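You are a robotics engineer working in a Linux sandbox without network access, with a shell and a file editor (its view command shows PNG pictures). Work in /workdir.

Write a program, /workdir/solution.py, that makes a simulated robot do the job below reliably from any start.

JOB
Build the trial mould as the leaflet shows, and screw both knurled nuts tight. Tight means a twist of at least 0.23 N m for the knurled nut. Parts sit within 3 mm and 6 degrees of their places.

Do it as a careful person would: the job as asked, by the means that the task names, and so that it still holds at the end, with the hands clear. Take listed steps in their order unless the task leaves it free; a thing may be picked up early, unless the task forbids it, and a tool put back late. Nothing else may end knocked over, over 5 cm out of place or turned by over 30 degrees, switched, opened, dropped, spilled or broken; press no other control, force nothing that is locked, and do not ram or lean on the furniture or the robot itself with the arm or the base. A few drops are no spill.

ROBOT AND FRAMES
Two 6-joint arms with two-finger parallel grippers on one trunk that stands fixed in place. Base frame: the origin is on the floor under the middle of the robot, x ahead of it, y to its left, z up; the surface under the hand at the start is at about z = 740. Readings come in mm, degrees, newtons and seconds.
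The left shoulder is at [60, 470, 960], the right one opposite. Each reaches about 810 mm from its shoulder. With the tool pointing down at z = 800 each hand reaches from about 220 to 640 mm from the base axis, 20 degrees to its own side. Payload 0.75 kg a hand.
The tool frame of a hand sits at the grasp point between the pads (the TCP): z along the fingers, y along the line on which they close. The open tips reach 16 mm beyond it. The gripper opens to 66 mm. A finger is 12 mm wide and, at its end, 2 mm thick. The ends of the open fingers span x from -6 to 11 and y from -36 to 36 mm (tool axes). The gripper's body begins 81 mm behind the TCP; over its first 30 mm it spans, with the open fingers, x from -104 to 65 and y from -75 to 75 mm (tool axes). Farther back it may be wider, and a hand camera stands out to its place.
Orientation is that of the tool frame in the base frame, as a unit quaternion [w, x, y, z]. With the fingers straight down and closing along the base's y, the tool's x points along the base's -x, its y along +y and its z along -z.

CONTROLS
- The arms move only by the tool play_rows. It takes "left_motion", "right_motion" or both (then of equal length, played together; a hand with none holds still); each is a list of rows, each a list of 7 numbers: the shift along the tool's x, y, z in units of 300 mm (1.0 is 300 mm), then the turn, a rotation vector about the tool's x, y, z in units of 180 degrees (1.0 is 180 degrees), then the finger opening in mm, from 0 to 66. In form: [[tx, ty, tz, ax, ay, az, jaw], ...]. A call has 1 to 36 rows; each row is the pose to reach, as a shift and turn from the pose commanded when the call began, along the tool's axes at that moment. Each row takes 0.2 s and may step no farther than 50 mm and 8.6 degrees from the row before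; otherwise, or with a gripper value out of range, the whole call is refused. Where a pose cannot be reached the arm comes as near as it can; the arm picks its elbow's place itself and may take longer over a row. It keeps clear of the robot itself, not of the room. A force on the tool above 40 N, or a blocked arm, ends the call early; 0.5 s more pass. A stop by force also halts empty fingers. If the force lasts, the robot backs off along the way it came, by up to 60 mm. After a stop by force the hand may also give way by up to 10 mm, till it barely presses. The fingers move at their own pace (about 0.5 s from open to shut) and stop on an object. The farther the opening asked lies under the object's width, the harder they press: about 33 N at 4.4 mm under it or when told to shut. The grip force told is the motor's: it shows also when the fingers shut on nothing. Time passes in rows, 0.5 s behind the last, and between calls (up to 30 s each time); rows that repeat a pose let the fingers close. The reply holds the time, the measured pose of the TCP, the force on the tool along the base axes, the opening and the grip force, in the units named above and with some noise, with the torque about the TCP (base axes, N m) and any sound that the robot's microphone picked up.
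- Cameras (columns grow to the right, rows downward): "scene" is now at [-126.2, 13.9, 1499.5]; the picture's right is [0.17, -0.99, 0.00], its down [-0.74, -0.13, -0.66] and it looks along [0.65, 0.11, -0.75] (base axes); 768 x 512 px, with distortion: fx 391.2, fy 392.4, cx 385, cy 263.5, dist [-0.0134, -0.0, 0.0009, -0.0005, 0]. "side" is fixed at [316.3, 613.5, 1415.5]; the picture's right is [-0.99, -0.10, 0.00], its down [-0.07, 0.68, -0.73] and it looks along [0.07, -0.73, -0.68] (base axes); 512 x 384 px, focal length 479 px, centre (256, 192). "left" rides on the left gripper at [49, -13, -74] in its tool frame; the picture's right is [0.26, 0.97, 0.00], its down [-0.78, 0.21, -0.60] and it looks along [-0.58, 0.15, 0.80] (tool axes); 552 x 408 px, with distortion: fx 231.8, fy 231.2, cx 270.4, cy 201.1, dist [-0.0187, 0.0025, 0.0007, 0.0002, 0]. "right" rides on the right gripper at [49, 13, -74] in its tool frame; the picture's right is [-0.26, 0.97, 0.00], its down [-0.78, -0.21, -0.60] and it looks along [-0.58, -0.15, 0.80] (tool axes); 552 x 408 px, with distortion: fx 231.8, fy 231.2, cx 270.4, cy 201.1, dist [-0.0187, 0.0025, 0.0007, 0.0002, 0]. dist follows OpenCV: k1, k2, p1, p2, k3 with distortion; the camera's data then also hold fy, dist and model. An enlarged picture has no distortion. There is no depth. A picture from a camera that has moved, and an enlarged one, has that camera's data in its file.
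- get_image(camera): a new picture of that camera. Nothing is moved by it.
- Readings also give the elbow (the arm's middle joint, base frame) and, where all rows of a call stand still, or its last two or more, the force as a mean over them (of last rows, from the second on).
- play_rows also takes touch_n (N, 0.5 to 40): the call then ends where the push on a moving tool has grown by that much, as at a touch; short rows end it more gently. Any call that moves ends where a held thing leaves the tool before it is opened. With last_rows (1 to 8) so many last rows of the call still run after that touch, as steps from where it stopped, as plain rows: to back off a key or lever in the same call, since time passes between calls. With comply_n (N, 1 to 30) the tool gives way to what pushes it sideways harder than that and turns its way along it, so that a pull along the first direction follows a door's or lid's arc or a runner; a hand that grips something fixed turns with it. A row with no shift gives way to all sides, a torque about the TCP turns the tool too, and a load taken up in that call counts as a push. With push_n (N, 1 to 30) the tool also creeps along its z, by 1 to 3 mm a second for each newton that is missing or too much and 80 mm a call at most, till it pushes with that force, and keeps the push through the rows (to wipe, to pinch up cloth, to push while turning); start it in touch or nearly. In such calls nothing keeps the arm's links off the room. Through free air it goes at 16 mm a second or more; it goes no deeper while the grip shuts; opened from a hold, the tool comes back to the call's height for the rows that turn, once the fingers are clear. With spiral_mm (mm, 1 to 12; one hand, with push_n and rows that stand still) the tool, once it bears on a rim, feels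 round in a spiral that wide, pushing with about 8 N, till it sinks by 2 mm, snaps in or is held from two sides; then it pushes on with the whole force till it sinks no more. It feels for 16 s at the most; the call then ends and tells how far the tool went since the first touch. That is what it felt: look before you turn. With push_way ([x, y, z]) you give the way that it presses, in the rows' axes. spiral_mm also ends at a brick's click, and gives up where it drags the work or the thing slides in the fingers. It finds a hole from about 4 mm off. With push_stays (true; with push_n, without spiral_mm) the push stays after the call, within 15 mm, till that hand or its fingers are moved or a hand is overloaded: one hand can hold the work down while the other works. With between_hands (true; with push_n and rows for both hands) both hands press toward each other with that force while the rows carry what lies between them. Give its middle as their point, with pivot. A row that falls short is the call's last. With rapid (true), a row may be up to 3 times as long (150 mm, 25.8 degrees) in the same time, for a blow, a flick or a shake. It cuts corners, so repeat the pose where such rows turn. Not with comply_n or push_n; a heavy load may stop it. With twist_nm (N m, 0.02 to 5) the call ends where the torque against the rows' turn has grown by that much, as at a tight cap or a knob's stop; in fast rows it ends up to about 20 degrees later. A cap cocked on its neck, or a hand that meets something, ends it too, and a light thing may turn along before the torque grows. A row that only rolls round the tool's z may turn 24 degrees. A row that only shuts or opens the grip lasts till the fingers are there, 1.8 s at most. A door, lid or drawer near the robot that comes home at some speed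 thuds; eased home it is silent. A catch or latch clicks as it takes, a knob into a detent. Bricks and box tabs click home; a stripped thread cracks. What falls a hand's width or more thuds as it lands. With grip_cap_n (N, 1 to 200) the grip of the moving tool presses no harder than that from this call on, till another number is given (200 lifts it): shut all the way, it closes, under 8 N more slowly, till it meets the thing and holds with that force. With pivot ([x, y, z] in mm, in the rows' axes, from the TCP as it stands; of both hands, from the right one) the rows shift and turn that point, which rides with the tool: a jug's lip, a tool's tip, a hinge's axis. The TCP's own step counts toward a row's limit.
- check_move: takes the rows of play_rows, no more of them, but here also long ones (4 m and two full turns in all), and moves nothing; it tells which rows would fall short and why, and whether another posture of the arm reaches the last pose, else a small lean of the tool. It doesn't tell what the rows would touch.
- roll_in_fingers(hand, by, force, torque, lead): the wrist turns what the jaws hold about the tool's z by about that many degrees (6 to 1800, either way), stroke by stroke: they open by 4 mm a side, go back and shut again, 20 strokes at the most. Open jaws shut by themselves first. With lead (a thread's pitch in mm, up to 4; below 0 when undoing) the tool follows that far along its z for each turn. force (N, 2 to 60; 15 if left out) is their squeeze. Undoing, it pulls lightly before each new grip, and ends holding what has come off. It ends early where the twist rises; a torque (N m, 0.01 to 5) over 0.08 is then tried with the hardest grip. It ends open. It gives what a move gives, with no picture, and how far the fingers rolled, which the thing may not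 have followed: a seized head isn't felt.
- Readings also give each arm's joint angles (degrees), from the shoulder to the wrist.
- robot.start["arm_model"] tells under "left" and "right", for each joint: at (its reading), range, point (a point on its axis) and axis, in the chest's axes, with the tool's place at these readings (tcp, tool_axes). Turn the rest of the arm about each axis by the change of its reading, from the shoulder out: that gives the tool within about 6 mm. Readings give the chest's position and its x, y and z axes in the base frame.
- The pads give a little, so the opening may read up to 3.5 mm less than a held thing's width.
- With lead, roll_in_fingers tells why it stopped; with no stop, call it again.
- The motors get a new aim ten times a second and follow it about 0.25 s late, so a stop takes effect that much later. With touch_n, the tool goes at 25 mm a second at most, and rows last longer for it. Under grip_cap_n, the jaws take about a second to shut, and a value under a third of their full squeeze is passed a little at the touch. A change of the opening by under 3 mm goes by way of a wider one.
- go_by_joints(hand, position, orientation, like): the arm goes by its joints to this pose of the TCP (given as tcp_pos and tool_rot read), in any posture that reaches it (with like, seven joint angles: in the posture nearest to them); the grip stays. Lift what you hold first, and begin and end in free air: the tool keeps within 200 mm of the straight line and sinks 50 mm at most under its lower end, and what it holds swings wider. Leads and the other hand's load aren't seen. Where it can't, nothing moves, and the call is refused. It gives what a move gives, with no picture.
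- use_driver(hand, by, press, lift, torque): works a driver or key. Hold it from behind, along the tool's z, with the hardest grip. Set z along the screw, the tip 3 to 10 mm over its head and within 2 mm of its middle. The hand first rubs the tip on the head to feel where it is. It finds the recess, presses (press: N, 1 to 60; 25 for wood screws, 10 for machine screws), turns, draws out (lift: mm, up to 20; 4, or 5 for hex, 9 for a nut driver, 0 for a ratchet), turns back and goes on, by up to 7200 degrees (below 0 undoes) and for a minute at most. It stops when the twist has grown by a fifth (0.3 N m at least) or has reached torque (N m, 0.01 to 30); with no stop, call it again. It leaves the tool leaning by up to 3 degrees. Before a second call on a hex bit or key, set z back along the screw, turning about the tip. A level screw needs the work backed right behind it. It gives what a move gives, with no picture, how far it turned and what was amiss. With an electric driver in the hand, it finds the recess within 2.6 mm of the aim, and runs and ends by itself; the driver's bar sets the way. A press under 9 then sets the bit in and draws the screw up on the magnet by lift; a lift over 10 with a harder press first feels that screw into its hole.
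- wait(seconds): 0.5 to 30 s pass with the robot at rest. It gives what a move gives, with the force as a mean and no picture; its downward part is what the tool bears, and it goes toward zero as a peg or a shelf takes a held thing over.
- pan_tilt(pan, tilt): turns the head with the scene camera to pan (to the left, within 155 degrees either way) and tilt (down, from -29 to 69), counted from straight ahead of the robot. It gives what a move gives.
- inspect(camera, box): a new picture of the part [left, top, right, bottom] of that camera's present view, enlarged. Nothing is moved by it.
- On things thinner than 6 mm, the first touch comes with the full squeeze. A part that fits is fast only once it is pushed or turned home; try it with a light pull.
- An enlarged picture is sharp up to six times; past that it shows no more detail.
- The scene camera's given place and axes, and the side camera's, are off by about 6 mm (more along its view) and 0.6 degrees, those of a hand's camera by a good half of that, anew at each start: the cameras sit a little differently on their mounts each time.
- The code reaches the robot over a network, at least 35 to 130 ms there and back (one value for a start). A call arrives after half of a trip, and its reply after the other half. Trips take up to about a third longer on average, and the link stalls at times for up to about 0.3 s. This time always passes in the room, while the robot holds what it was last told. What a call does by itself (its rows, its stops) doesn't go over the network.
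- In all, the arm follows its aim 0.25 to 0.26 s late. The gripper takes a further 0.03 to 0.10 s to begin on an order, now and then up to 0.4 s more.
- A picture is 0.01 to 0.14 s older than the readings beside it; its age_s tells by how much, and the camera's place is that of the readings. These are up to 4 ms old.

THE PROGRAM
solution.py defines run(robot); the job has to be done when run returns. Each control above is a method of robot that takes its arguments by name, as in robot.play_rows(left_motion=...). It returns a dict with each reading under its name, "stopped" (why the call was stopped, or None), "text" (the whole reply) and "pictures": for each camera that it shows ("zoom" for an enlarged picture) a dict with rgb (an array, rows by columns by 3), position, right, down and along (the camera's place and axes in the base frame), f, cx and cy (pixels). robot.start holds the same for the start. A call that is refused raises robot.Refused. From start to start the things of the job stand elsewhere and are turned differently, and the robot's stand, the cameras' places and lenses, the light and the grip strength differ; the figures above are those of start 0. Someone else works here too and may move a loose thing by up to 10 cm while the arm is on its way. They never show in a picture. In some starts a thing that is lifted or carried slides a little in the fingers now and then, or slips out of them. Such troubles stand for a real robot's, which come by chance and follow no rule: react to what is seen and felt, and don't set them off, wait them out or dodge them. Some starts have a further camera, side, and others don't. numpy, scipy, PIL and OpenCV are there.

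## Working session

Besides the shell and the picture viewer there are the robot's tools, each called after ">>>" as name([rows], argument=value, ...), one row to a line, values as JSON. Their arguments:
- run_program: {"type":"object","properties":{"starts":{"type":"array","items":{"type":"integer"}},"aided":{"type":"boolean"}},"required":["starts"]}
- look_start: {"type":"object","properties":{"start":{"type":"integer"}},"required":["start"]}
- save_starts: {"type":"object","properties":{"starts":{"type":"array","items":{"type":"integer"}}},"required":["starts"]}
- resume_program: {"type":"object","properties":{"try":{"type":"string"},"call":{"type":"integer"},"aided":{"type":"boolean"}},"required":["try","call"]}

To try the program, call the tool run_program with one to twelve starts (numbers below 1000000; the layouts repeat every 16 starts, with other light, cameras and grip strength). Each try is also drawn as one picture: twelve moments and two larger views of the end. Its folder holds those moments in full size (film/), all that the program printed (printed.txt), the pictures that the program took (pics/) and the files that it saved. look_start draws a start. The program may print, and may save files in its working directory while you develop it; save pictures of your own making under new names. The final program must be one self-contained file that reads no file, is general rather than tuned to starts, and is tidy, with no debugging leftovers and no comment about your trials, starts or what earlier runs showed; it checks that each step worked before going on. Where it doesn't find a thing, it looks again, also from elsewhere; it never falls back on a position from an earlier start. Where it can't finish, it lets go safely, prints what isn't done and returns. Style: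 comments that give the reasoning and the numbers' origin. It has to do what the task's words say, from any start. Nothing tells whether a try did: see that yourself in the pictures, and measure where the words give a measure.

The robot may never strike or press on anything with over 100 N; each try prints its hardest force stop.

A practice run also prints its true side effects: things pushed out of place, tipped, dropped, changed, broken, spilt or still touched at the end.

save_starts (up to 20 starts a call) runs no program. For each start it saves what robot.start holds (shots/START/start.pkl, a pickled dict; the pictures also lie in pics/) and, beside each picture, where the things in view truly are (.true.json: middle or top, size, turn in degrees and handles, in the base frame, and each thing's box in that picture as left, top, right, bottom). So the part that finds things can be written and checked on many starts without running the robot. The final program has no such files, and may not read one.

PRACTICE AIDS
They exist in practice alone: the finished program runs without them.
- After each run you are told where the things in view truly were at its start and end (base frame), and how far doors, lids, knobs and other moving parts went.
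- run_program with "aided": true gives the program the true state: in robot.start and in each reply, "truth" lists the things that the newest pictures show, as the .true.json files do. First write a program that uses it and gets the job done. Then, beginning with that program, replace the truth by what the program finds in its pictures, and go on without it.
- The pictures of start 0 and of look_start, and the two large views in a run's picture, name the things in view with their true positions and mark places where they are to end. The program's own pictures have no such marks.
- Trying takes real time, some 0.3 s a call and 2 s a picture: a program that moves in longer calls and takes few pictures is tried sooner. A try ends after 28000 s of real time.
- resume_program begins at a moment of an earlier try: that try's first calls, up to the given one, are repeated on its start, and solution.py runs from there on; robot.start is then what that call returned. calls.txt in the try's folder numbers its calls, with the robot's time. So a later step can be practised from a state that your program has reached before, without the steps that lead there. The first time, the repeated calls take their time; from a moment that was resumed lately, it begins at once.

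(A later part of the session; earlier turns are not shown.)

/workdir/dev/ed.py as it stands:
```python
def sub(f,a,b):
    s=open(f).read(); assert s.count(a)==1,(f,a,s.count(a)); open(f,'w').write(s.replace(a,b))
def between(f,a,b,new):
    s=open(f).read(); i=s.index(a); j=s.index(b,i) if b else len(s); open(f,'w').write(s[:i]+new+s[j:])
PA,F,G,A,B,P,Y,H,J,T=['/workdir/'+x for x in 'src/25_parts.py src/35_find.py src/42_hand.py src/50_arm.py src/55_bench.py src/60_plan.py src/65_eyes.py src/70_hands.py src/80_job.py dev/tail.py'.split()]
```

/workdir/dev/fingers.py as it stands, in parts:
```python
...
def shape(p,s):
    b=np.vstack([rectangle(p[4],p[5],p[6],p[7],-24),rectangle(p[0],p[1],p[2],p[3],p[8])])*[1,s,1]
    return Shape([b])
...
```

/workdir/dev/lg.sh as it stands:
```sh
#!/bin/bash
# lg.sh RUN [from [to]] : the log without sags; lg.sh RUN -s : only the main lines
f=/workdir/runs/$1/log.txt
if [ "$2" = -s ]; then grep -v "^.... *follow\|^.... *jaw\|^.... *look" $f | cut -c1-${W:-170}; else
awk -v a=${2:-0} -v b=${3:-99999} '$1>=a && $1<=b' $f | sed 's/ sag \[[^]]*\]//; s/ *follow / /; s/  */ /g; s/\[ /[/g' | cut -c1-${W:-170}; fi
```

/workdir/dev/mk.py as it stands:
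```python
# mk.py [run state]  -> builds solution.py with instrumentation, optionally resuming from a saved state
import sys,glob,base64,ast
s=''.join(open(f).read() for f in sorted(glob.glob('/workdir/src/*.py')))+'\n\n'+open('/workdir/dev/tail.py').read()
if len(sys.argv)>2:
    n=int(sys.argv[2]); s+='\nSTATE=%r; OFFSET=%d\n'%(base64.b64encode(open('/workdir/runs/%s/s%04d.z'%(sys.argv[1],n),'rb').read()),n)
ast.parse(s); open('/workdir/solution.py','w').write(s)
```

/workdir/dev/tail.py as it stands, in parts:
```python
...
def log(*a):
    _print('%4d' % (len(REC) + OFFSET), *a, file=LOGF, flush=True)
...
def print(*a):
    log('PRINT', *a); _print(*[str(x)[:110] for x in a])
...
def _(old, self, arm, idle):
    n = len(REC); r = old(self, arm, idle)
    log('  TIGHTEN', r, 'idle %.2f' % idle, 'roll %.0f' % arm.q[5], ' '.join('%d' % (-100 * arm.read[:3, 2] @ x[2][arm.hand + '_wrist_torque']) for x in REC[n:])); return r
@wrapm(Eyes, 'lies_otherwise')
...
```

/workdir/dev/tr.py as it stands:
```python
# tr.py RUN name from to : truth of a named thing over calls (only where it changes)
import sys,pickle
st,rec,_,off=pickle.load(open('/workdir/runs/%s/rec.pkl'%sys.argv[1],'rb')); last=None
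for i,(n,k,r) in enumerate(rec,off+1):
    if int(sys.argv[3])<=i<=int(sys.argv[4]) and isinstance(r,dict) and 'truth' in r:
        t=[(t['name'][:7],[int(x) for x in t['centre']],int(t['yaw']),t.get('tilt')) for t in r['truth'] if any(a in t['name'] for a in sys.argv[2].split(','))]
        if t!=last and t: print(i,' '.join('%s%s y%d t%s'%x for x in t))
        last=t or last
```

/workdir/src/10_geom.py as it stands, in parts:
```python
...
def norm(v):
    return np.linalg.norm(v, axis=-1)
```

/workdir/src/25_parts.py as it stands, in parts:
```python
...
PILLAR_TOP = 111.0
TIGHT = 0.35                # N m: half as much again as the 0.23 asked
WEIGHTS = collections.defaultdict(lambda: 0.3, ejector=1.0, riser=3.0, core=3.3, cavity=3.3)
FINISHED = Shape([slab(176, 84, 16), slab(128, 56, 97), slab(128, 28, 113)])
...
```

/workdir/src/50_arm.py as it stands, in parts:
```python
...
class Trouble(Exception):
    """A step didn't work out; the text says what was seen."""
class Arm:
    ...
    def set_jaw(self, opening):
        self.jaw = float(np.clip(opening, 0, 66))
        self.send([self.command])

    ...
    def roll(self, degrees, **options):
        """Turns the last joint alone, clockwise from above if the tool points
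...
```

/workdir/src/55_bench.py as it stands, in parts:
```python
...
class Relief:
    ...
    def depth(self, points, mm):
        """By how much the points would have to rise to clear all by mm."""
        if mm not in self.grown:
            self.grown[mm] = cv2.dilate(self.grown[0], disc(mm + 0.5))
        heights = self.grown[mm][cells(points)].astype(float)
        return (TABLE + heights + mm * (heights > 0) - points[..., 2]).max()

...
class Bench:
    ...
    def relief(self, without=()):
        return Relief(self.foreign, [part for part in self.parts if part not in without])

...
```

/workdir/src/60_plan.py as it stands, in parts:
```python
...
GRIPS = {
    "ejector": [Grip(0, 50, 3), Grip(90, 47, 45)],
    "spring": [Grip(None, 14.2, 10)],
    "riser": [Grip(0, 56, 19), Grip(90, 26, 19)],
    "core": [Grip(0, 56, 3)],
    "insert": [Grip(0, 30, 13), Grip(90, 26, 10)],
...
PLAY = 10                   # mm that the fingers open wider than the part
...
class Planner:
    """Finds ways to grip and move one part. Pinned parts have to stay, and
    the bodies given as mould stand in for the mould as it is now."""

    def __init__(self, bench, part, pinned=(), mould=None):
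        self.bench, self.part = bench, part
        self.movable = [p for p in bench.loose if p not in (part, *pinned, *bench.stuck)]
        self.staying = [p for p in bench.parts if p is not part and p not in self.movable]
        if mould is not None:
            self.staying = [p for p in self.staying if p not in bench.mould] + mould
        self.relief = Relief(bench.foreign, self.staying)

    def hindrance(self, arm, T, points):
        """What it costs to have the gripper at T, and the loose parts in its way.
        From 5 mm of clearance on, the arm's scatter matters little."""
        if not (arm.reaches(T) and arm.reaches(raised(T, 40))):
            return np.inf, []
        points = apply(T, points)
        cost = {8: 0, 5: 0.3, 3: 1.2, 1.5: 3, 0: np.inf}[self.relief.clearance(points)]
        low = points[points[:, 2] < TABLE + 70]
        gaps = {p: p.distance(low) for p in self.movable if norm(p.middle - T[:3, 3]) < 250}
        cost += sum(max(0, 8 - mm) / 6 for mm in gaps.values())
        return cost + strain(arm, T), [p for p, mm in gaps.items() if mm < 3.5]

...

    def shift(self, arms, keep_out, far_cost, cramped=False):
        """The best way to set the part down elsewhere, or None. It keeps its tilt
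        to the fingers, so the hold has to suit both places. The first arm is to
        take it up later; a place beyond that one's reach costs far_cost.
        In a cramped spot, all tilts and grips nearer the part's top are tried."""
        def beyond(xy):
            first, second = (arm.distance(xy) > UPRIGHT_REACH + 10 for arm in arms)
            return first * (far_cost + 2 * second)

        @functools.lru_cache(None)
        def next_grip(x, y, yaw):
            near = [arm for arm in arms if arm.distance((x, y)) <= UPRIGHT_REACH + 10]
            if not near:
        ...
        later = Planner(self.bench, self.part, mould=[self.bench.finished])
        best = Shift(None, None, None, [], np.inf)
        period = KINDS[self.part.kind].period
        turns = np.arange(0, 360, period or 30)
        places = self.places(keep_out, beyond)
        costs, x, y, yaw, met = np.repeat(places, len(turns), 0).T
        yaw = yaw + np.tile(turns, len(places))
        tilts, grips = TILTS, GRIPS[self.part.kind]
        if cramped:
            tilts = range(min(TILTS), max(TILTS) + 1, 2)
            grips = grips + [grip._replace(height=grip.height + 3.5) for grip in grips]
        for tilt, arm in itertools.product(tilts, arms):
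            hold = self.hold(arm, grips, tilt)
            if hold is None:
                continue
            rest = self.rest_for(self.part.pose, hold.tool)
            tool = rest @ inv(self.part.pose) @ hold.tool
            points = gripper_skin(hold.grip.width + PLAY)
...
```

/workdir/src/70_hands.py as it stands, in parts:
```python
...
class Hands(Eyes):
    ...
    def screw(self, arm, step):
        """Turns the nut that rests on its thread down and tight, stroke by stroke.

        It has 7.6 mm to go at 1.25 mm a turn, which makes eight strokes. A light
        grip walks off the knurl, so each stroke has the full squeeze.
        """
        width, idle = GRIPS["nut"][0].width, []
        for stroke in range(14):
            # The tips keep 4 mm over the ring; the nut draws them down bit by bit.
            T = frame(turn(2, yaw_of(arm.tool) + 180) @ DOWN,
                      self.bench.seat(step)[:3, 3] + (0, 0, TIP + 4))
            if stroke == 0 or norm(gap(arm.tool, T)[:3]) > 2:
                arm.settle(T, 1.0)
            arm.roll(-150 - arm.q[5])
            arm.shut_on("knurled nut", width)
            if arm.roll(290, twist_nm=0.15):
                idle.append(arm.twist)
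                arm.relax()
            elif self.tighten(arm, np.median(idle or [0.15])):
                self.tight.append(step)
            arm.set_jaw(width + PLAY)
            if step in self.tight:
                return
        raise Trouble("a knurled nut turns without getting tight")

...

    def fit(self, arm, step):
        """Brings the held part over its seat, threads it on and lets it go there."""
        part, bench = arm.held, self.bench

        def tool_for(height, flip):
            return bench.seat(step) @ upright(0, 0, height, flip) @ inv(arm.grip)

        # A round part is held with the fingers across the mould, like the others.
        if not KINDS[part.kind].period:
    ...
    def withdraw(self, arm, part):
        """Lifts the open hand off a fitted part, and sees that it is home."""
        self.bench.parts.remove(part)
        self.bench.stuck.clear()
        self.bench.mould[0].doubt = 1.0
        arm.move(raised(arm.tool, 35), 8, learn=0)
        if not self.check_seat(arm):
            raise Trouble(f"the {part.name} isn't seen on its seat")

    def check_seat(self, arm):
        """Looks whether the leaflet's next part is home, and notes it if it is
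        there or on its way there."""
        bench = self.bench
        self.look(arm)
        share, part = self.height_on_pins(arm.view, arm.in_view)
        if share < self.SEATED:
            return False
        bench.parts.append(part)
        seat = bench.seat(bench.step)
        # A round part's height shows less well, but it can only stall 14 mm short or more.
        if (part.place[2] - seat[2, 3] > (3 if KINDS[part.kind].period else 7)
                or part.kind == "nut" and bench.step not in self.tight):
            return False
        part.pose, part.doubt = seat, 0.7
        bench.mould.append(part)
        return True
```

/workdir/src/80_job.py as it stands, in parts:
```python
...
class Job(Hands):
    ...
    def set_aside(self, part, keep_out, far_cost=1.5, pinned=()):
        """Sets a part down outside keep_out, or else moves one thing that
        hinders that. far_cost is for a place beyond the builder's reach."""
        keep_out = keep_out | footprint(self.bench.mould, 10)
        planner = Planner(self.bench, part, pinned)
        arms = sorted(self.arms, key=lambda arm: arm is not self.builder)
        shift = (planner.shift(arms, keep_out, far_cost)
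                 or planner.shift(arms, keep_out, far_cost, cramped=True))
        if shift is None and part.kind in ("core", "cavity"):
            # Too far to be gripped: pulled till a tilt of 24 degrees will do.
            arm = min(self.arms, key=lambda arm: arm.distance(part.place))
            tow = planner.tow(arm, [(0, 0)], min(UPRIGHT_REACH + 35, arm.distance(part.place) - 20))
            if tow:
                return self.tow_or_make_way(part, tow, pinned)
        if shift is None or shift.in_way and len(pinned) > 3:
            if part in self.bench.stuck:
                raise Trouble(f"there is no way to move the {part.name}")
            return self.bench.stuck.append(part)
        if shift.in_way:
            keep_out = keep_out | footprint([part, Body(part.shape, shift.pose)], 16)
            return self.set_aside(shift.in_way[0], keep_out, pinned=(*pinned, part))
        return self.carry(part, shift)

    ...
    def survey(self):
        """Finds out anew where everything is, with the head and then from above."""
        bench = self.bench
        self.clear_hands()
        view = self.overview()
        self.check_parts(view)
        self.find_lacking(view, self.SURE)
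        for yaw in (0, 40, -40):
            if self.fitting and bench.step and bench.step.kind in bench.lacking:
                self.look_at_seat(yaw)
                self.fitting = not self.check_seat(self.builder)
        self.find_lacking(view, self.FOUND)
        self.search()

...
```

>>> run_program(starts=[5,10,11,8,9,12], aided=true)

```text
start 5: the program ran to its end; ended at 1335 s after 746 calls; force stops 0; side effects: none; picture: runs/026_start5/film.png
truly, at the start (base frame, mm): mould base plate middle [614.0, -75.0, 796.0], turned -94.0 degrees; ejector plate middle [399.0, 122.0, 770.0], turned -63.0 degrees; core plate middle [515.0, 108.0, 749.0], turned -114.0 degrees; cavity plate middle [643.0, 121.0, 750.0], turned -82.0 degrees; riser block middle [417.0, -58.0, 756.0], turned -94.0 degrees; return spring middle [485.0, -154.0, 750.0], turned -1.0 degrees; copper insert middle [528.0, -47.0, 750.0], turned -129.0 degrees; guide bush middle [519.0, -214.0, 753.0], turned 81.0 degrees; riser block middle [611.0, -221.0, 756.0], turned -63.0 degrees; return spring middle [470.0, -192.0, 750.0], turned -96.0 degrees; copper insert middle [635.0, -348.0, 750.0], turned -78.0 degrees; guide bush middle [378.0, -292.0, 753.0], turned -82.0 degrees; sprue bush middle [528.0, -276.0, 755.0], turned 149.0 degrees; locating ring middle [452.0, -304.0, 745.0], turned -114.0 degrees; knurled nut middle [544.0, -365.0, 748.0], turned 170.0 degrees; knurled nut middle [408.0, -180.0, 748.0], turned 104.0 degrees
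truly, at the end (base frame, mm): mould base plate middle [498.0, -275.0, 796.0], turned -116.0 degrees; ejector plate middle [499.0, -274.0, 786.0], turned -116.0 degrees; core plate middle [498.0, -275.0, 797.0], turned -115.0 degrees; cavity plate middle [499.0, -275.0, 816.0], turned -115.0 degrees; riser block middle [477.0, -320.0, 772.0], turned -116.0 degrees; return spring middle [513.0, -282.0, 778.0], turned -6.0 degrees; copper insert middle [490.0, -294.0, 806.0], turned -115.0 degrees; guide bush middle [477.0, -320.0, 823.0], turned 144.0 degrees; riser block middle [520.0, -229.0, 772.0], turned -116.0 degrees; return spring middle [484.0, -267.0, 778.0], turned -16.0 degrees; copper insert middle [507.0, -256.0, 806.0], turned 65.0 degrees; guide bush middle [520.0, -229.0, 823.0], turned 25.0 degrees; sprue bush middle [498.0, -275.0, 825.0], turned -169.0 degrees; locating ring middle [498.0, -276.0, 831.0], turned -35.0 degrees; knurled nut middle [477.0, -320.0, 844.0], turned 96.0 degrees; knurled nut middle [520.0, -229.0, 844.0], turned 89.0 degrees
Looking again: the right arm stopped in row 2 (right hand): the held thing left the tool; the commanded pose i
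Looking again: not where it was: riser.
The mould is built, its nuts tight.
746 calls 111 pics cpu 92

start 10: the program ran to its end; ended at 1397 s after 784 calls; force stops 0; side effects: none; picture: runs/026_start10/film.png
truly, at the start (base frame, mm): mould base plate middle [500.0, -11.0, 796.0], turned -89.0 degrees; ejector plate middle [322.0, 188.0, 770.0], turned 4.0 degrees; core plate middle [413.0, 165.0, 749.0], turned -93.0 degrees; cavity plate middle [551.0, 167.0, 750.0], turned -92.0 degrees; riser block middle [330.0, 106.0, 756.0], turned 155.0 degrees; return spring middle [415.0, -116.0, 750.0], turned 60.0 degrees; copper insert middle [537.0, -161.0, 750.0], turned 138.0 degrees; guide bush middle [274.0, -107.0, 753.0], turned -140.0 degrees; riser block middle [302.0, 38.0, 756.0], turned 76.0 degrees; return spring middle [321.0, -7.0, 750.0], turned -34.0 degrees; copper insert middle [330.0, -160.0, 750.0], turned -11.0 degrees; guide bush middle [651.0, -279.0, 753.0], turned -62.0 degrees; sprue bush middle [407.0, 42.0, 755.0], turned -26.0 degrees; locating ring middle [299.0, -235.0, 745.0], turned 147.0 degrees; knurled nut middle [470.0, -318.0, 748.0], turned 53.0 degrees; knurled nut middle [373.0, -293.0, 748.0], turned 97.0 degrees
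truly, at the end (base frame, mm): mould base plate middle [482.0, -179.0, 796.0], turned -93.0 degrees; ejector plate middle [483.0, -179.0, 786.0], turned -93.0 degrees; core plate middle [483.0, -179.0, 797.0], turned -93.0 degrees; cavity plate middle [483.0, -179.0, 816.0], turned -93.0 degrees; riser block middle [479.0, -229.0, 772.0], turned 86.0 degrees; return spring middle [466.0, -179.0, 778.0], turned 107.0 degrees; copper insert middle [482.0, -199.0, 806.0], turned -93.0 degrees; guide bush middle [485.0, -129.0, 823.0], turned -113.0 degrees; riser block middle [486.0, -129.0, 772.0], turned 87.0 degrees; return spring middle [498.0, -180.0, 778.0], turned -18.0 degrees; copper insert middle [484.0, -157.0, 806.0], turned 87.0 degrees; guide bush middle [480.0, -229.0, 823.0], turned -81.0 degrees; sprue bush middle [484.0, -179.0, 825.0], turned 30.0 degrees; locating ring middle [484.0, -180.0, 831.0], turned 180.0 degrees; knurled nut middle [480.0, -229.0, 844.0], turned 76.0 degrees; knurled nut middle [485.0, -129.0, 844.0], turned 125.0 degrees
Looking again: there is no way to move the guide bush.
Looking again: there is no way to move the guide bush.
The mould is built, its nuts tight.
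784 calls 104 pics cpu 82

start 11: the program ran to its end; ended at 1411 s after 879 calls; force stops 0; side effects: none; picture: runs/026_start11/film.png
truly, at the start (base frame, mm): mould base plate middle [590.0, -75.0, 796.0], turned -90.0 degrees; ejector plate middle [382.0, 148.0, 770.0], turned 123.0 degrees; core plate middle [506.0, 110.0, 749.0], turned -63.0 degrees; cavity plate middle [640.0, 101.0, 750.0], turned -95.0 degrees; riser block middle [394.0, 55.0, 756.0], turned 71.0 degrees; return spring middle [461.0, -151.0, 750.0], turned -98.0 degrees; copper insert middle [391.0, -285.0, 750.0], turned 157.0 degrees; guide bush middle [590.0, -226.0, 753.0], turned -47.0 degrees; riser block middle [445.0, -35.0, 756.0], turned 18.0 degrees; return spring middle [486.0, -289.0, 750.0], turned 103.0 degrees; copper insert middle [368.0, -177.0, 750.0], turned -52.0 degrees; guide bush middle [656.0, -343.0, 753.0], turned 154.0 degrees; sprue bush middle [619.0, -278.0, 755.0], turned -125.0 degrees; locating ring middle [485.0, -214.0, 745.0], turned 106.0 degrees; knurled nut middle [664.0, -108.0, 748.0], turned 27.0 degrees; knurled nut middle [497.0, 1.0, 748.0], turned -92.0 degrees
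truly, at the end (base frame, mm): mould base plate middle [504.0, -236.0, 796.0], turned -116.0 degrees; ejector plate middle [504.0, -236.0, 786.0], turned 64.0 degrees; core plate middle [504.0, -237.0, 797.0], turned -116.0 degrees; cavity plate middle [504.0, -236.0, 816.0], turned -116.0 degrees; riser block middle [482.0, -281.0, 772.0], turned -116.0 degrees; return spring middle [518.0, -243.0, 778.0], turned -52.0 degrees; copper insert middle [513.0, -217.0, 806.0], turned -116.0 degrees; guide bush middle [526.0, -192.0, 823.0], turned 4.0 degrees; riser block middle [527.0, -191.0, 772.0], turned 64.0 degrees; return spring middle [490.0, -229.0, 778.0], turned 126.0 degrees; copper insert middle [495.0, -255.0, 806.0], turned -116.0 degrees; guide bush middle [483.0, -281.0, 823.0], turned -157.0 degrees; sprue bush middle [505.0, -236.0, 825.0], turned -59.0 degrees; locating ring middle [505.0, -237.0, 831.0], turned 129.0 degrees; knurled nut middle [483.0, -281.0, 844.0], turned 65.0 degrees; knurled nut middle [526.0, -191.0, 844.0], turned -105.0 degrees
Looking again: not where it was: ejector.
The mould is built, its nuts tight.
879 calls 113 pics cpu 85

start 8: the program ran to its end; ended at 1290 s after 727 calls; force stops 0; side effects: none; picture: runs/026_start8/film.png
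truly, at the start (base frame, mm): mould base plate middle [490.0, -44.0, 796.0], turned -88.0 degrees; ejector plate middle [313.0, 177.0, 770.0], turned -130.0 degrees; core plate middle [420.0, 145.0, 749.0], turned -92.0 degrees; cavity plate middle [533.0, 156.0, 750.0], turned -81.0 degrees; riser block middle [283.0, 45.0, 756.0], turned 70.0 degrees; return spring middle [489.0, -205.0, 750.0], turned -72.0 degrees; copper insert middle [318.0, -74.0, 750.0], turned 163.0 degrees; guide bush middle [565.0, -55.0, 753.0], turned 83.0 degrees; riser block middle [391.0, -260.0, 756.0], turned -115.0 degrees; return spring middle [380.0, -111.0, 750.0], turned -158.0 degrees; copper insert middle [399.0, 32.0, 750.0], turned -38.0 degrees; guide bush middle [507.0, -255.0, 753.0], turned -109.0 degrees; sprue bush middle [287.0, -18.0, 755.0], turned 121.0 degrees; locating ring middle [296.0, -291.0, 745.0], turned 62.0 degrees; knurled nut middle [561.0, -244.0, 748.0], turned -41.0 degrees; knurled nut middle [434.0, -175.0, 748.0], turned -55.0 degrees
truly, at the end (base frame, mm): mould base plate middle [444.0, -187.0, 796.0], turned -103.0 degrees; ejector plate middle [444.0, -187.0, 786.0], turned 76.0 degrees; core plate middle [444.0, -188.0, 797.0], turned -104.0 degrees; cavity plate middle [444.0, -187.0, 816.0], turned -104.0 degrees; riser block middle [433.0, -236.0, 772.0], turned 76.0 degrees; return spring middle [429.0, -184.0, 778.0], turned -47.0 degrees; copper insert middle [449.0, -167.0, 806.0], turned -104.0 degrees; guide bush middle [433.0, -236.0, 823.0], turned 81.0 degrees; riser block middle [456.0, -139.0, 772.0], turned -103.0 degrees; return spring middle [460.0, -191.0, 778.0], turned -111.0 degrees; copper insert middle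 [439.0, -208.0, 806.0], turned -104.0 degrees; guide bush middle [456.0, -138.0, 823.0], turned -24.0 degrees; sprue bush middle [445.0, -187.0, 825.0], turned 85.0 degrees; locating ring middle [445.0, -188.0, 831.0], turned 137.0 degrees; knurled nut middle [433.0, -236.0, 844.0], turned -76.0 degrees; knurled nut middle [456.0, -139.0, 844.0], turned -32.0 degrees
The mould is built, its nuts tight.
727 calls 99 pics cpu 80

start 9: the program ran to its end; ended at 1451 s after 798 calls; force stops 0; side effects: none; picture: runs/026_start9/film.png
truly, at the start (base frame, mm): mould base plate middle [573.0, -5.0, 796.0], turned -97.0 degrees; ejector plate middle [365.0, 240.0, 770.0], turned 39.0 degrees; core plate middle [474.0, 216.0, 749.0], turned -95.0 degrees; cavity plate middle [570.0, 213.0, 750.0], turned -96.0 degrees; riser block middle [386.0, 151.0, 756.0], turned 96.0 degrees; return spring middle [436.0, -205.0, 750.0], turned 44.0 degrees; copper insert middle [353.0, -262.0, 750.0], turned 26.0 degrees; guide bush middle [479.0, -76.0, 753.0], turned -147.0 degrees; riser block middle [362.0, 17.0, 756.0], turned 99.0 degrees; return spring middle [318.0, -53.0, 750.0], turned 60.0 degrees; copper insert middle [464.0, 96.0, 750.0], turned -172.0 degrees; guide bush middle [389.0, -142.0, 753.0], turned -20.0 degrees; sprue bush middle [306.0, 96.0, 755.0], turned 64.0 degrees; locating ring middle [541.0, -158.0, 745.0], turned 51.0 degrees; knurled nut middle [558.0, -248.0, 748.0], turned -169.0 degrees; knurled nut middle [404.0, 93.0, 748.0], turned 34.0 degrees
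truly, at the end (base frame, mm): mould base plate middle [471.0, -182.0, 796.0], turned -103.0 degrees; ejector plate middle [471.0, -182.0, 786.0], turned -103.0 degrees; core plate middle [472.0, -182.0, 797.0], turned -103.0 degrees; cavity plate middle [472.0, -182.0, 816.0], turned -103.0 degrees; riser block middle [461.0, -231.0, 772.0], turned -103.0 degrees; return spring middle [456.0, -178.0, 778.0], turned 99.0 degrees; copper insert middle [477.0, -161.0, 806.0], turned 77.0 degrees; guide bush middle [483.0, -134.0, 823.0], turned -130.0 degrees; riser block middle [482.0, -133.0, 772.0], turned 77.0 degrees; return spring middle [487.0, -186.0, 778.0], turned 76.0 degrees; copper insert middle [468.0, -202.0, 806.0], turned 76.0 degrees; guide bush middle [460.0, -231.0, 823.0], turned 14.0 degrees; sprue bush middle [472.0, -182.0, 825.0], turned 17.0 degrees; locating ring middle [472.0, -183.0, 831.0], turned 128.0 degrees; knurled nut middle [483.0, -133.0, 844.0], turned 129.0 degrees; knurled nut middle [460.0, -231.0, 844.0], turned 34.0 degrees
The mould is built, its nuts tight.
798 calls 108 pics cpu 91

start 12: the program ran to its end; ended at 1358 s after 746 calls; force stops 0; side effects: none; picture: runs/026_start12/film.png
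truly, at the start (base frame, mm): mould base plate middle [518.0, -19.0, 796.0], turned -82.0 degrees; ejector plate middle [317.0, 193.0, 770.0], turned 95.0 degrees; core plate middle [414.0, 158.0, 749.0], turned -86.0 degrees; cavity plate middle [539.0, 172.0, 750.0], turned -98.0 degrees; riser block middle [395.0, 32.0, 756.0], turned 10.0 degrees; return spring middle [335.0, -186.0, 750.0], turned -10.0 degrees; copper insert middle [483.0, -199.0, 750.0], turned 23.0 degrees; guide bush middle [322.0, -74.0, 753.0], turned -118.0 degrees; riser block middle [312.0, 112.0, 756.0], turned 93.0 degrees; return spring middle [341.0, -21.0, 750.0], turned -95.0 degrees; copper insert middle [441.0, -141.0, 750.0], turned -95.0 degrees; guide bush middle [389.0, -266.0, 753.0], turned -77.0 degrees; sprue bush middle [320.0, 27.0, 755.0], turned 132.0 degrees; locating ring middle [321.0, -242.0, 745.0], turned 108.0 degrees; knurled nut middle [551.0, -175.0, 748.0], turned 69.0 degrees; knurled nut middle [457.0, -260.0, 748.0], turned -100.0 degrees
truly, at the end (base frame, mm): mould base plate middle [468.0, -168.0, 796.0], turned -101.0 degrees; ejector plate middle [467.0, -169.0, 786.0], turned 79.0 degrees; core plate middle [468.0, -168.0, 797.0], turned -101.0 degrees; cavity plate middle [468.0, -169.0, 816.0], turned -101.0 degrees; riser block middle [477.0, -119.0, 772.0], turned -102.0 degrees; return spring middle [452.0, -165.0, 778.0], turned 41.0 degrees; copper insert middle [465.0, -189.0, 806.0], turned 79.0 degrees; guide bush middle [458.0, -217.0, 823.0], turned -100.0 degrees; riser block middle [459.0, -218.0, 772.0], turned 78.0 degrees; return spring middle [483.0, -172.0, 778.0], turned -74.0 degrees; copper insert middle [472.0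, -147.0, 806.0], turned -101.0 degrees; guide bush middle [477.0, -120.0, 823.0], turned 42.0 degrees; sprue bush middle [468.0, -169.0, 825.0], turned 150.0 degrees; locating ring middle [468.0, -170.0, 831.0], turned 139.0 degrees; knurled nut middle [458.0, -218.0, 844.0], turned -55.0 degrees; knurled nut middle [477.0, -119.0, 844.0], turned -18.0 degrees
Looking again: not where it was: riser.
The mould is built, its nuts tight.
746 calls 105 pics cpu 92
```

```bash
cd /workdir; python dev/stats.py 026 | cut -c1-140; W=120 dev/lg.sh 026_start10 -s | grep -A9 "no way" | head -14; grep -h TIGHTEN runs/026*/log.txt | awk '{printf "%s/%s/%d ", $3,$5,NF-7}'; python - <<'E'
import cv2,glob
fs=sorted(glob.glob('/workdir/runs/00[0-9]*/pics/*zoom.png')); print(len(fs)); print(fs[:12])
E
```

```text
ejector  share 0.70..0.76 dz -0.0 0.0 0.7 | sunk -0.5..1.8 | held 0.76 0.81 | stirs [1, 0, 0, 0, 0, 0] 6
spring   share 0.69..0.76 dz 0.4 2.1 3.5 | sunk -1.0..0.9 | held 0.46 0.63 | stirs [0, 0, 0, 0, 0, 0, 0, 0, 0, 0] 12
riser    share 0.62..0.77 dz -0.2 0.0 0.4 | sunk -0.7..1.5 | held 0.67 0.76 | stirs [1, 1, 1, 1, 1, 0, 0, 0, 0, 0] 12
core     share 0.80..0.84 dz 0.5 0.6 0.9 | sunk 0.6..1.6 | held 0.69 0.88 | stirs [1, 0, 0, 0, 0, 0] 6
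insert   share 0.75..0.82 dz -0.4 0.2 1.1 | sunk -1.0..0.1 | held 0.66 0.72 | stirs [0, 0, 0, 0, 0, 0, 0, 0, 0, 0] 12
cavity   share 0.86..0.88 dz 0.2 0.5 0.7 | sunk 0.5..1.2 | held 0.81 0.90 | stirs [2, 2, 2, 1, 1, 0] 6
bush     share 0.43..0.66 dz 0.3 0.9 2.6 | sunk -0.3..1.7 | held 0.59 0.70 | stirs [2, 2, 2, 1, 1, 0, 0, 0, 0, 0] 12
sprue    share 0.58..0.63 dz 0.8 1.4 2.7 | sunk -0.4..1.4 | held 0.55 0.62 | stirs [0, 0, 0, 0, 0, 0] 6
ring     share 0.68..0.74 dz 0.4 0.5 0.9 | sunk -0.4..1.6 | held 0.60 0.69 | stirs [0, 0, 0, 0, 0, 0] 6
nut      share 0.47..0.60 dz -0.1 0.5 3.4 | sunk -0.2..1.6 | held 0.55 0.65 | stirs [0, 0, 0, 0, 0, 0, 0, 0, 0, 0] 12
('026_start10', '393', 'bush', [2.1, 0.1, -0.4, -0.1, 5.5, 0.0], 0.79)
('026_start10', '418', 'bush', [-4.2, -0.3, 2.7, 0.1, -7.2, 0.0], 0.91)
('026_start11', '577', 'nut', [0.2, -0.1, 0.4, -0.0, 5.6, -0.0], 0.71)
('026_start11', '582', 'nut', [-0.7, 0.0, 0.4, -0.0, -4.3, 0.0], 0.68)
('026_start12', '388', 'cavity', [0.8, -0.0, 4.2, -0.3, 0.5, -0.2], 0.81)
('026_start5', '188', 'spring', [-0.6, -0.2, 2.7, 0.2, 7.5, -0.0], 0.69)
('026_start5', '209', 'spring', [-0.4, -0.1, 2.0, 0.1, 7.4, -0.0], 0.69)
('026_start5', '313', 'core', [0.9, 0.1, 7.7, -0.0, 0.3, -0.1], 0.89)
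('026_start5', '436', 'cavity', [3.8, -0.1, 6.1, 0.1, -0.3, -0.1], 0.89)
('026_start9', '190', 'spring', [0.5, -0.0, -2.0, -0.0, 4.9, 0.0], 0.47)
('026_start9', '193', 'spring', [-1.1, -0.1, 4.0, 0.1, 1.3, -0.0], 0.54)
('026_start9', '219', 'riser', [-0.6, -0.0, 3.8, -0.0, -1.9, 0.0], 0.76)
 401 PRINT Looking again: there is no way to move the guide bush.
 401 SURVEY []
 404   surveyed [] []
 404 PRINT Looking again: there is no way to move the guide bush.
 404 SURVEY []
 406   surveyed [] []
 406 CARRY bush to [ 570. -290.] lean 0>0
 406 PICK right bush tilt 18 at [ 635.6 -278.3  777.8]
 423 PICK right bush tilt 0 at [ 575.2 -287.   774. ]
 433 FIT right bush
 444   STIR 5 at 85.2 moved [-0.4  0.2 -5.3 -0.4  0.4 -0.5]
 446   sunk bush from [ 0.1  0.3 44.7] short 0.0 [ 0.2  0.6 -0.1 -0.3 -0.1 -0.7]
 450   on pins 0.54 [-0.7 -0.9  1.8  0.3  0.2  0. ]
True/0.09/34 True/0.11/48 True/0.09/78 True/0.10/54 True/0.08/23 True/0.10/25 True/0.09/10 True/0.12/14 True/0.11/28 True/0.13/26 True/0.12/14 True/0.11/8 46
['/workdir/runs/002_start0/pics/005_zoom.png', '/workdir/runs/002_start0/pics/006_zoom.png', '/workdir/runs/002_start0/pics/007_zoom.png', '/workdir/runs/002_start0/pics/008_zoom.png', '/workdir/runs/002_start0/pics/009_zoom.png', '/workdir/runs/002_start0/pics/010_zoom.png', '/workdir/runs/002_start0/pics/011_zoom.png', '/workdir/runs/002_start0/pics/012_zoom.png', '/workdir/runs/002_start0/pics/013_zoom.png', '/workdir/runs/002_start0/pics/014_zoom.png', '/workdir/runs/002_start0/pics/015_zoom.png', '/workdir/runs/002_start0/pics/016_zoom.png']
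```

```bash
cd /workdir; python - <<'E'
import cv2,json,numpy as np
ims=[cv2.imread('runs/002_start0/pics/%03d_zoom.png'%i) for i in range(5,17)]
print([i.shape[:2] for i in ims])
t=[cv2.resize(i,(300,200)) for i in ims]
cv2.imwrite('/tmp/a.png',cv2.vconcat([cv2.hconcat(t[k:k+4]) for k in (0,4,8)]))
E
grep -h -A1 "TIGHTEN True idle 0.09 roll" runs/026*/log.txt | grep TIGH | awk 'NF>70' | cut -c1-300
```

```text
[(512, 768), (512, 768), (512, 768), (512, 768), (512, 768), (512, 768), (512, 768), (512, 768), (512, 768), (512, 768), (512, 768), (512, 768)]
 724   TIGHTEN True idle 0.09 roll 134 28 30 33 31 27 37 34 41 36 30 28 28 22 28 22 20 20 14 15 14 13 8 6 13 23 19 32 38 38 32 32 31 30 31 23 28 25 20 20 17 15 16 12 7 13 17 28 27 39 40 31 35 33 29 32 30 25 27 19 25 17 15 11 10 8 9 16 22 29 32 35 39 38 33 34 33 32 32
```

View /tmp/a.png

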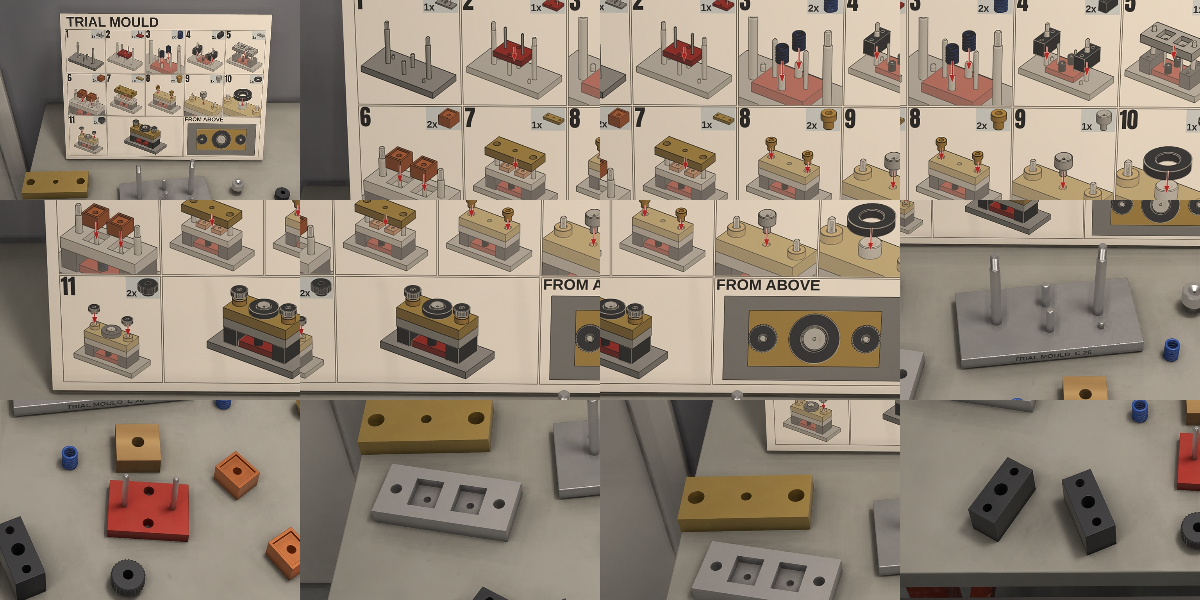

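```bash
cd /workdir; cat > dev/nuts.py <<'E'
import sys,glob,pickle,re,numpy as np
for d in sorted(sum((glob.glob('/workdir/runs/%s*'%a) for a in sys.argv[1:]),[])):
    try: st,rec,_,off=pickle.load(open(d+'/rec.pkl','rb'))
    except Exception: continue
    for l in open(d+'/log.txt'):
        if 'TIGHTEN' not in l: continue
        w=l.split(); n=int(w[0])-off; tw=np.array(w[7:],float)/100-float(w[4]); R=[x[2] for x in rec[n-len(tw):n]]; h=[k for k in rec[n-1][1] if 'motion' in k][0][:-7]
        p=np.array(R[-1][h+'_tcp_pos'])
        def yaw(r):
            t=[t for t in r.get('truth',[]) if 'nut' in t['name'] and np.linalg.norm(np.array(t['centre'])-p)<30]; return t[0]['yaw'] if t else np.nan
        W=[r[h+'_gripper_width'] for r in R]
        print(d.split('/')[-1],w[2],len(tw),'peak4 %.2f'%np.convolve(tw,np.ones(4)/4,'valid').max(),'F %.0f'%np.mean([r[h+'_gripper_force'] for r in R]),'w %.1f-%.1f'%(min(W),max(W)),'nut turned %.0f'%((yaw(R[0])-yaw(R[-1]))%360),'Fxy %.1f'%np.linalg.norm(np.mean([r[h+'_ft_force'] for r in R],0)[:2]))
E
python dev/nuts.py 023 026
```

```text
023_start0 True 9 peak4 0.33 F 33 w 25.4-25.4 nut turned 11 Fxy 1.4
023_start0 True 16 peak4 0.36 F 33 w 26.0-26.1 nut turned 18 Fxy 0.8
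023_start2 True 32 peak4 0.30 F 28 w 25.5-26.8 nut turned 14 Fxy 2.4
023_start2 True 28 peak4 0.34 F 28 w 26.1-26.9 nut turned 16 Fxy 0.7
023_start3 True 10 peak4 0.36 F 30 w 26.5-26.5 nut turned 13 Fxy 2.9
023_start3 True 14 peak4 0.36 F 30 w 26.1-26.4 nut turned 16 Fxy 0.9
023_start4 True 48 peak4 0.34 F 24 w 25.5-27.1 nut turned 18 Fxy 1.6
023_start4 True 31 peak4 0.34 F 24 w 24.9-26.4 nut turned 16 Fxy 0.3
023_start6 True 24 peak4 0.34 F 33 w 26.2-26.9 nut turned 12 Fxy 1.4
023_start6 True 27 peak4 0.33 F 33 w 26.2-26.9 nut turned 14 Fxy 0.4
023_start7 True 28 peak4 0.36 F 33 w 26.1-26.7 nut turned 14 Fxy 0.5
023_start7 True 28 peak4 0.35 F 33 w 26.2-26.8 nut turned 16 Fxy 0.9
026_start10 True 34 peak4 0.35 F 29 w 25.6-26.9 nut turned 18 Fxy 2.2
026_start10 True 48 peak4 0.31 F 29 w 25.3-26.7 nut turned 20 Fxy 1.0
026_start11 True 78 peak4 0.28 F 25 w 26.2-27.1 nut turned 15 Fxy 1.5
026_start11 True 54 peak4 0.31 F 24 w 24.4-26.8 nut turned 23 Fxy 2.0
026_start12 True 23 peak4 0.35 F 29 w 26.0-26.4 nut turned 19 Fxy 3.3
026_start12 True 25 peak4 0.34 F 29 w 26.3-26.9 nut turned 14 Fxy 1.7
026_start5 True 10 peak4 0.34 F 33 w 26.4-26.5 nut turned 11 Fxy 3.2
026_start5 True 14 peak4 0.34 F 33 w 26.2-26.2 nut turned 16 Fxy 2.8
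026_start8 True 28 peak4 0.33 F 33 w 26.1-26.8 nut turned 13 Fxy 0.5
026_start8 True 26 peak4 0.33 F 33 w 26.2-26.9 nut turned 15 Fxy 0.7
026_start9 True 14 peak4 0.33 F 31 w 26.0-26.2 nut turned 16 Fxy 0.4
026_start9 True 8 peak4 0.29 F 31 w 26.4-26.4 nut turned 6 Fxy 2.6
```

```bash
cd /workdir; python - <<'E'
import sys; sys.path.insert(0,'dev')
from ed import *
sub(H,'''        width, idle = GRIPS["nut"][0].width, []
''','''        width, idle, twists = GRIPS["nut"][0].width, [], []
''')
between(H,'''            elif self.tighten(arm''','    def fit(','''            else:
                twists.append(self.tighten(arm, np.median(idle or [0.15])))
            # Opened under load, as easing the wrist first might turn the nut back.
            arm.set_jaw(width + PLAY)
            # A weak grip slips on the knurl at 0.28 N m; three grips get the most out of it.
            if max(twists, default=0) > (TIGHT if len(twists) < 3 else JUST_TIGHT):
                self.tight.append(step)
                return
        raise Trouble("a knurled nut turns without getting tight")

    def tighten(self, arm, idle):
        """Turns on in small steps till the nut is TIGHT, and returns the highest
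        twist, less the idle one that is the joint's friction. It rises by only
        0.008 N m a degree and a reading scatters by 0.04, so four are averaged."""
        twists, most = [0, 0, 0], 0
        while arm.q[5] < 165 and len(twists) < 50 and most <= TIGHT:
            arm.roll(1.5)
            twists.append(arm.twist - idle)
            most = max(most, np.mean(twists[-4:]))
        return most

''')
sub(PA,'''TIGHT = 0.35                # N m: half as much again as the 0.23 asked
''','''TIGHT, JUST_TIGHT = 0.34, 0.26      # N m: half more than the 0.23 asked, and 0.03 more
''')
sub(H,"if not self.check_seat(arm):","if not self.check_seat(arm, self.SEEN):")
sub(H,"def check_seat(self, arm):","def check_seat(self, arm, least):")
sub(H,"if share < self.SEATED:","if share < least:")
sub(J,"self.check_seat(self.builder)","self.check_seat(self.builder, self.SEATED)")
sub(P,'''    the bodies given as mould stand in for the mould as it is now."""

    def __init__(self, bench, part, pinned=(), mould=None):
        self.bench, self.part = bench, part
''','''    the bodies given as mould stand in for the mould as it is now. In a cramped
    spot, all tilts are tried, higher grips too, and the palm may come closer."""

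    def __init__(self, bench, part, pinned=(), mould=None, cramped=False):
        self.bench, self.part, self.cramped = bench, part, cramped
''')
sub(P,"def shift(self, arms, keep_out, far_cost, cramped=False):","def shift(self, arms, keep_out, far_cost):")
sub(P,'''reach costs far_cost.
        In a cramped spot, all tilts and grips nearer the part's top are tried."""''','''reach costs far_cost."""''')
sub(P,"        if cramped:\n","        if self.cramped:\n")
sub(P,'''        low = points[''','''        if self.cramped and (depth := self.relief.depth(points, 1.5)) <= 4:
            cost = min(cost, 4 + max(depth, 0))
        low = points[''')
sub(J,'''        planner = Planner(self.bench, part, pinned)
''','''        planner = Planner(self.bench, part, pinned)
''')
sub(J,"or planner.shift(arms, keep_out, far_cost, cramped=True))","or Planner(self.bench, part, pinned, cramped=True).shift(arms, keep_out, far_cost))")
sub(T,"log('  TIGHTEN', r,","log('  TIGHTEN', '%.2f' % r,")
E
python dev/mk.py 024_start4 122
```

```text
(no output)
```

>>> resume_program(try="024_start4", call=122, aided=true)

```text
start 4: the program ran to its end; ended at 747 s after 238 calls; force stops 0; side effects: none; picture: runs/027_start4/film.png
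truly, at the start (base frame, mm): mould base plate middle [490.0, 25.0, 796.0], turned -90.0 degrees; ejector plate middle [288.0, 217.0, 770.0], turned 49.0 degrees; core plate middle [426.0, 198.0, 749.0], turned -71.0 degrees; cavity plate middle [530.0, 195.0, 750.0], turned -95.0 degrees; riser block middle [326.0, -215.0, 756.0], turned 79.0 degrees; return spring middle [305.0, -155.0, 750.0], turned 24.0 degrees; copper insert middle [321.0, -45.0, 750.0], turned 51.0 degrees; guide bush middle [383.0, 64.0, 753.0], turned 99.0 degrees; riser block middle [328.0, 116.0, 756.0], turned -101.0 degrees; return spring middle [379.0, -71.0, 750.0], turned -45.0 degrees; copper insert middle [278.0, 54.0, 750.0], turned 14.0 degrees; guide bush middle [308.0, -269.0, 753.0], turned 122.0 degrees; sprue bush middle [566.0, 17.0, 755.0], turned -16.0 degrees; locating ring middle [476.0, -230.0, 745.0], turned 76.0 degrees; knurled nut middle [537.0, -145.0, 748.0], turned -47.0 degrees; knurled nut middle [481.0, -104.0, 748.0], turned -11.0 degrees
truly, at the end (base frame, mm): mould base plate middle [454.0, -167.0, 796.0], turned -94.0 degrees; ejector plate middle [454.0, -167.0, 786.0], turned 86.0 degrees; core plate middle [426.0, 198.0, 749.0], turned -71.0 degrees; cavity plate middle [530.0, 195.0, 750.0], turned -95.0 degrees; riser block middle [316.0, -38.0, 756.0], turned 73.0 degrees; return spring middle [323.0, -85.0, 747.0], turned 86.0 degrees; copper insert middle [391.0, 34.0, 750.0], turned 50.0 degrees; guide bush middle [378.0, 73.0, 751.0], turned 70.0 degrees; riser block middle [301.0, 178.0, 753.0], turned 145.0 degrees; return spring middle [385.0, -61.0, 750.0], turned -45.0 degrees; copper insert middle [307.0, 52.0, 753.0], turned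 -68.0 degrees; guide bush middle [367.0, -166.0, 752.0], turned -101.0 degrees; sprue bush middle [566.0, 17.0, 755.0], turned -16.0 degrees; locating ring middle [335.0, -226.0, 745.0], turned 136.0 degrees; knurled nut middle [563.0, -113.0, 754.0], turned -6.0 degrees; knurled nut middle [296.0, -146.0, 754.0], turned 28.0 degrees
Looking again: the return spring lies another way than it seemed to.
Looking again: the right arm fell short.
Looking again: the right arm fell short.
Looking again: the right arm fell short.
Looking again: the right arm fell short.
Not fitted: return spring, return spring, riser block, riser block, core plate, copper insert, copper insert, 
238 calls 41 pics cpu 389
```

```bash
cd /workdir; W=330 dev/lg.sh 027_start4 -s | grep -v "find\|SURVEY\|STIR\|sunk\|on pins\|PECK" | cut -c1-330 | head -70
```

```text
 124   surveyed [] ['riser lean 0/0 off 10', 'block lean 0/None off -1', 'insert lean 90/90 off 12', 'insert lean 0/0 off 12', 'nut lean 90/90 off 9', 'nut lean 90/90 off 14', 'bush lean 76/75 off 13', 'bush lean 180/180 off 9', 'spring lean 90/90 off 10', 'spring lean 0/0 off 11', 'riser lean 90/86 off 14']
 124 CARRY ring to [ 330. -220.] lean 0>0
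 124 PICK right ring tilt 0 at [ 474.2 -218.6  758.5]
 139 CARRY nut to [ 294.1 -147.2] lean 90>89
 139 PICK right nut tilt 0 at [ 422.9 -168.9  764.4]
 141   attitude nut False 90>90
 153 CARRY bush to [ 373.  -162.3] lean 180>89
 153 PICK right bush tilt 44 at [ 400.1 -190.3  756.8]
 155   attitude bush False 180>180
 168 TOW base 25 steps to [ 456.2 -161.1] 79
 208 CARRY ejector to [310. -10.] lean 0>0
 208 PICK left ejector tilt 0 at [273.6 226.5 801.5]
 222 PICK right ejector tilt 0 at [312.3  -5.7 759.5]
 232 FIT right ejector
 246 CARRY riser to [310. -30.] lean 0>0
 246 PICK right riser tilt 0 at [346.7 -75.1 775.5]
 248   attitude riser False 0>0
 261 CARRY spring to [329.6 -90. ] lean 90>89
 261 PICK right spring tilt 0 at [346.  -98.7 759. ]
 263   attitude spring True 90>90
 263 PRINT Looking again: the return spring lies another way than it seemed to.
 266   surveyed [] []
 266 CARRY spring to [329.6 -90. ] lean 90>89
 266 PICK right spring tilt 0 at [ 349.9 -105.6  759. ]
 268   attitude spring False 90>90
 281 CARRY spring to [320. -90.] lean 89>0
 281 PICK right spring tilt 44 at [305.8 -84.5 760.3]
 283   attitude spring False 89>89
 288 PRINT Looking again: the right arm fell short.
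 300   surveyed [] []
 300 CARRY spring to [320. -90.] lean 89>0
 300 PICK right spring tilt 44 at [307.1 -80.5 760.3]
 302   attitude spring False 89>89
 308 PRINT Looking again: the right arm fell short.
 320   surveyed [] []
 320 CARRY spring to [320. -90.] lean 89>0
 320 PICK right spring tilt 44 at [307.6 -79.  760.3]
 322   attitude spring False 89>89
 329 PRINT Looking again: the right arm fell short.
 341   surveyed [] []
 341 CARRY spring to [320. -90.] lean 89>0
 341 PICK right spring tilt 44 at [306.4 -79.2 760.3]
 343   attitude spring False 89>89
 350 PRINT Looking again: the right arm fell short.
 360 PRINT Not fitted: return spring, return spring, riser block, riser block, core plate, copper insert, copper insert, cavity plate, guide bush, guide bush, sprue bush, locating ring, knurled nut, knurled nut.
 360 PRINT 238 calls 41 pics cpu 389
```

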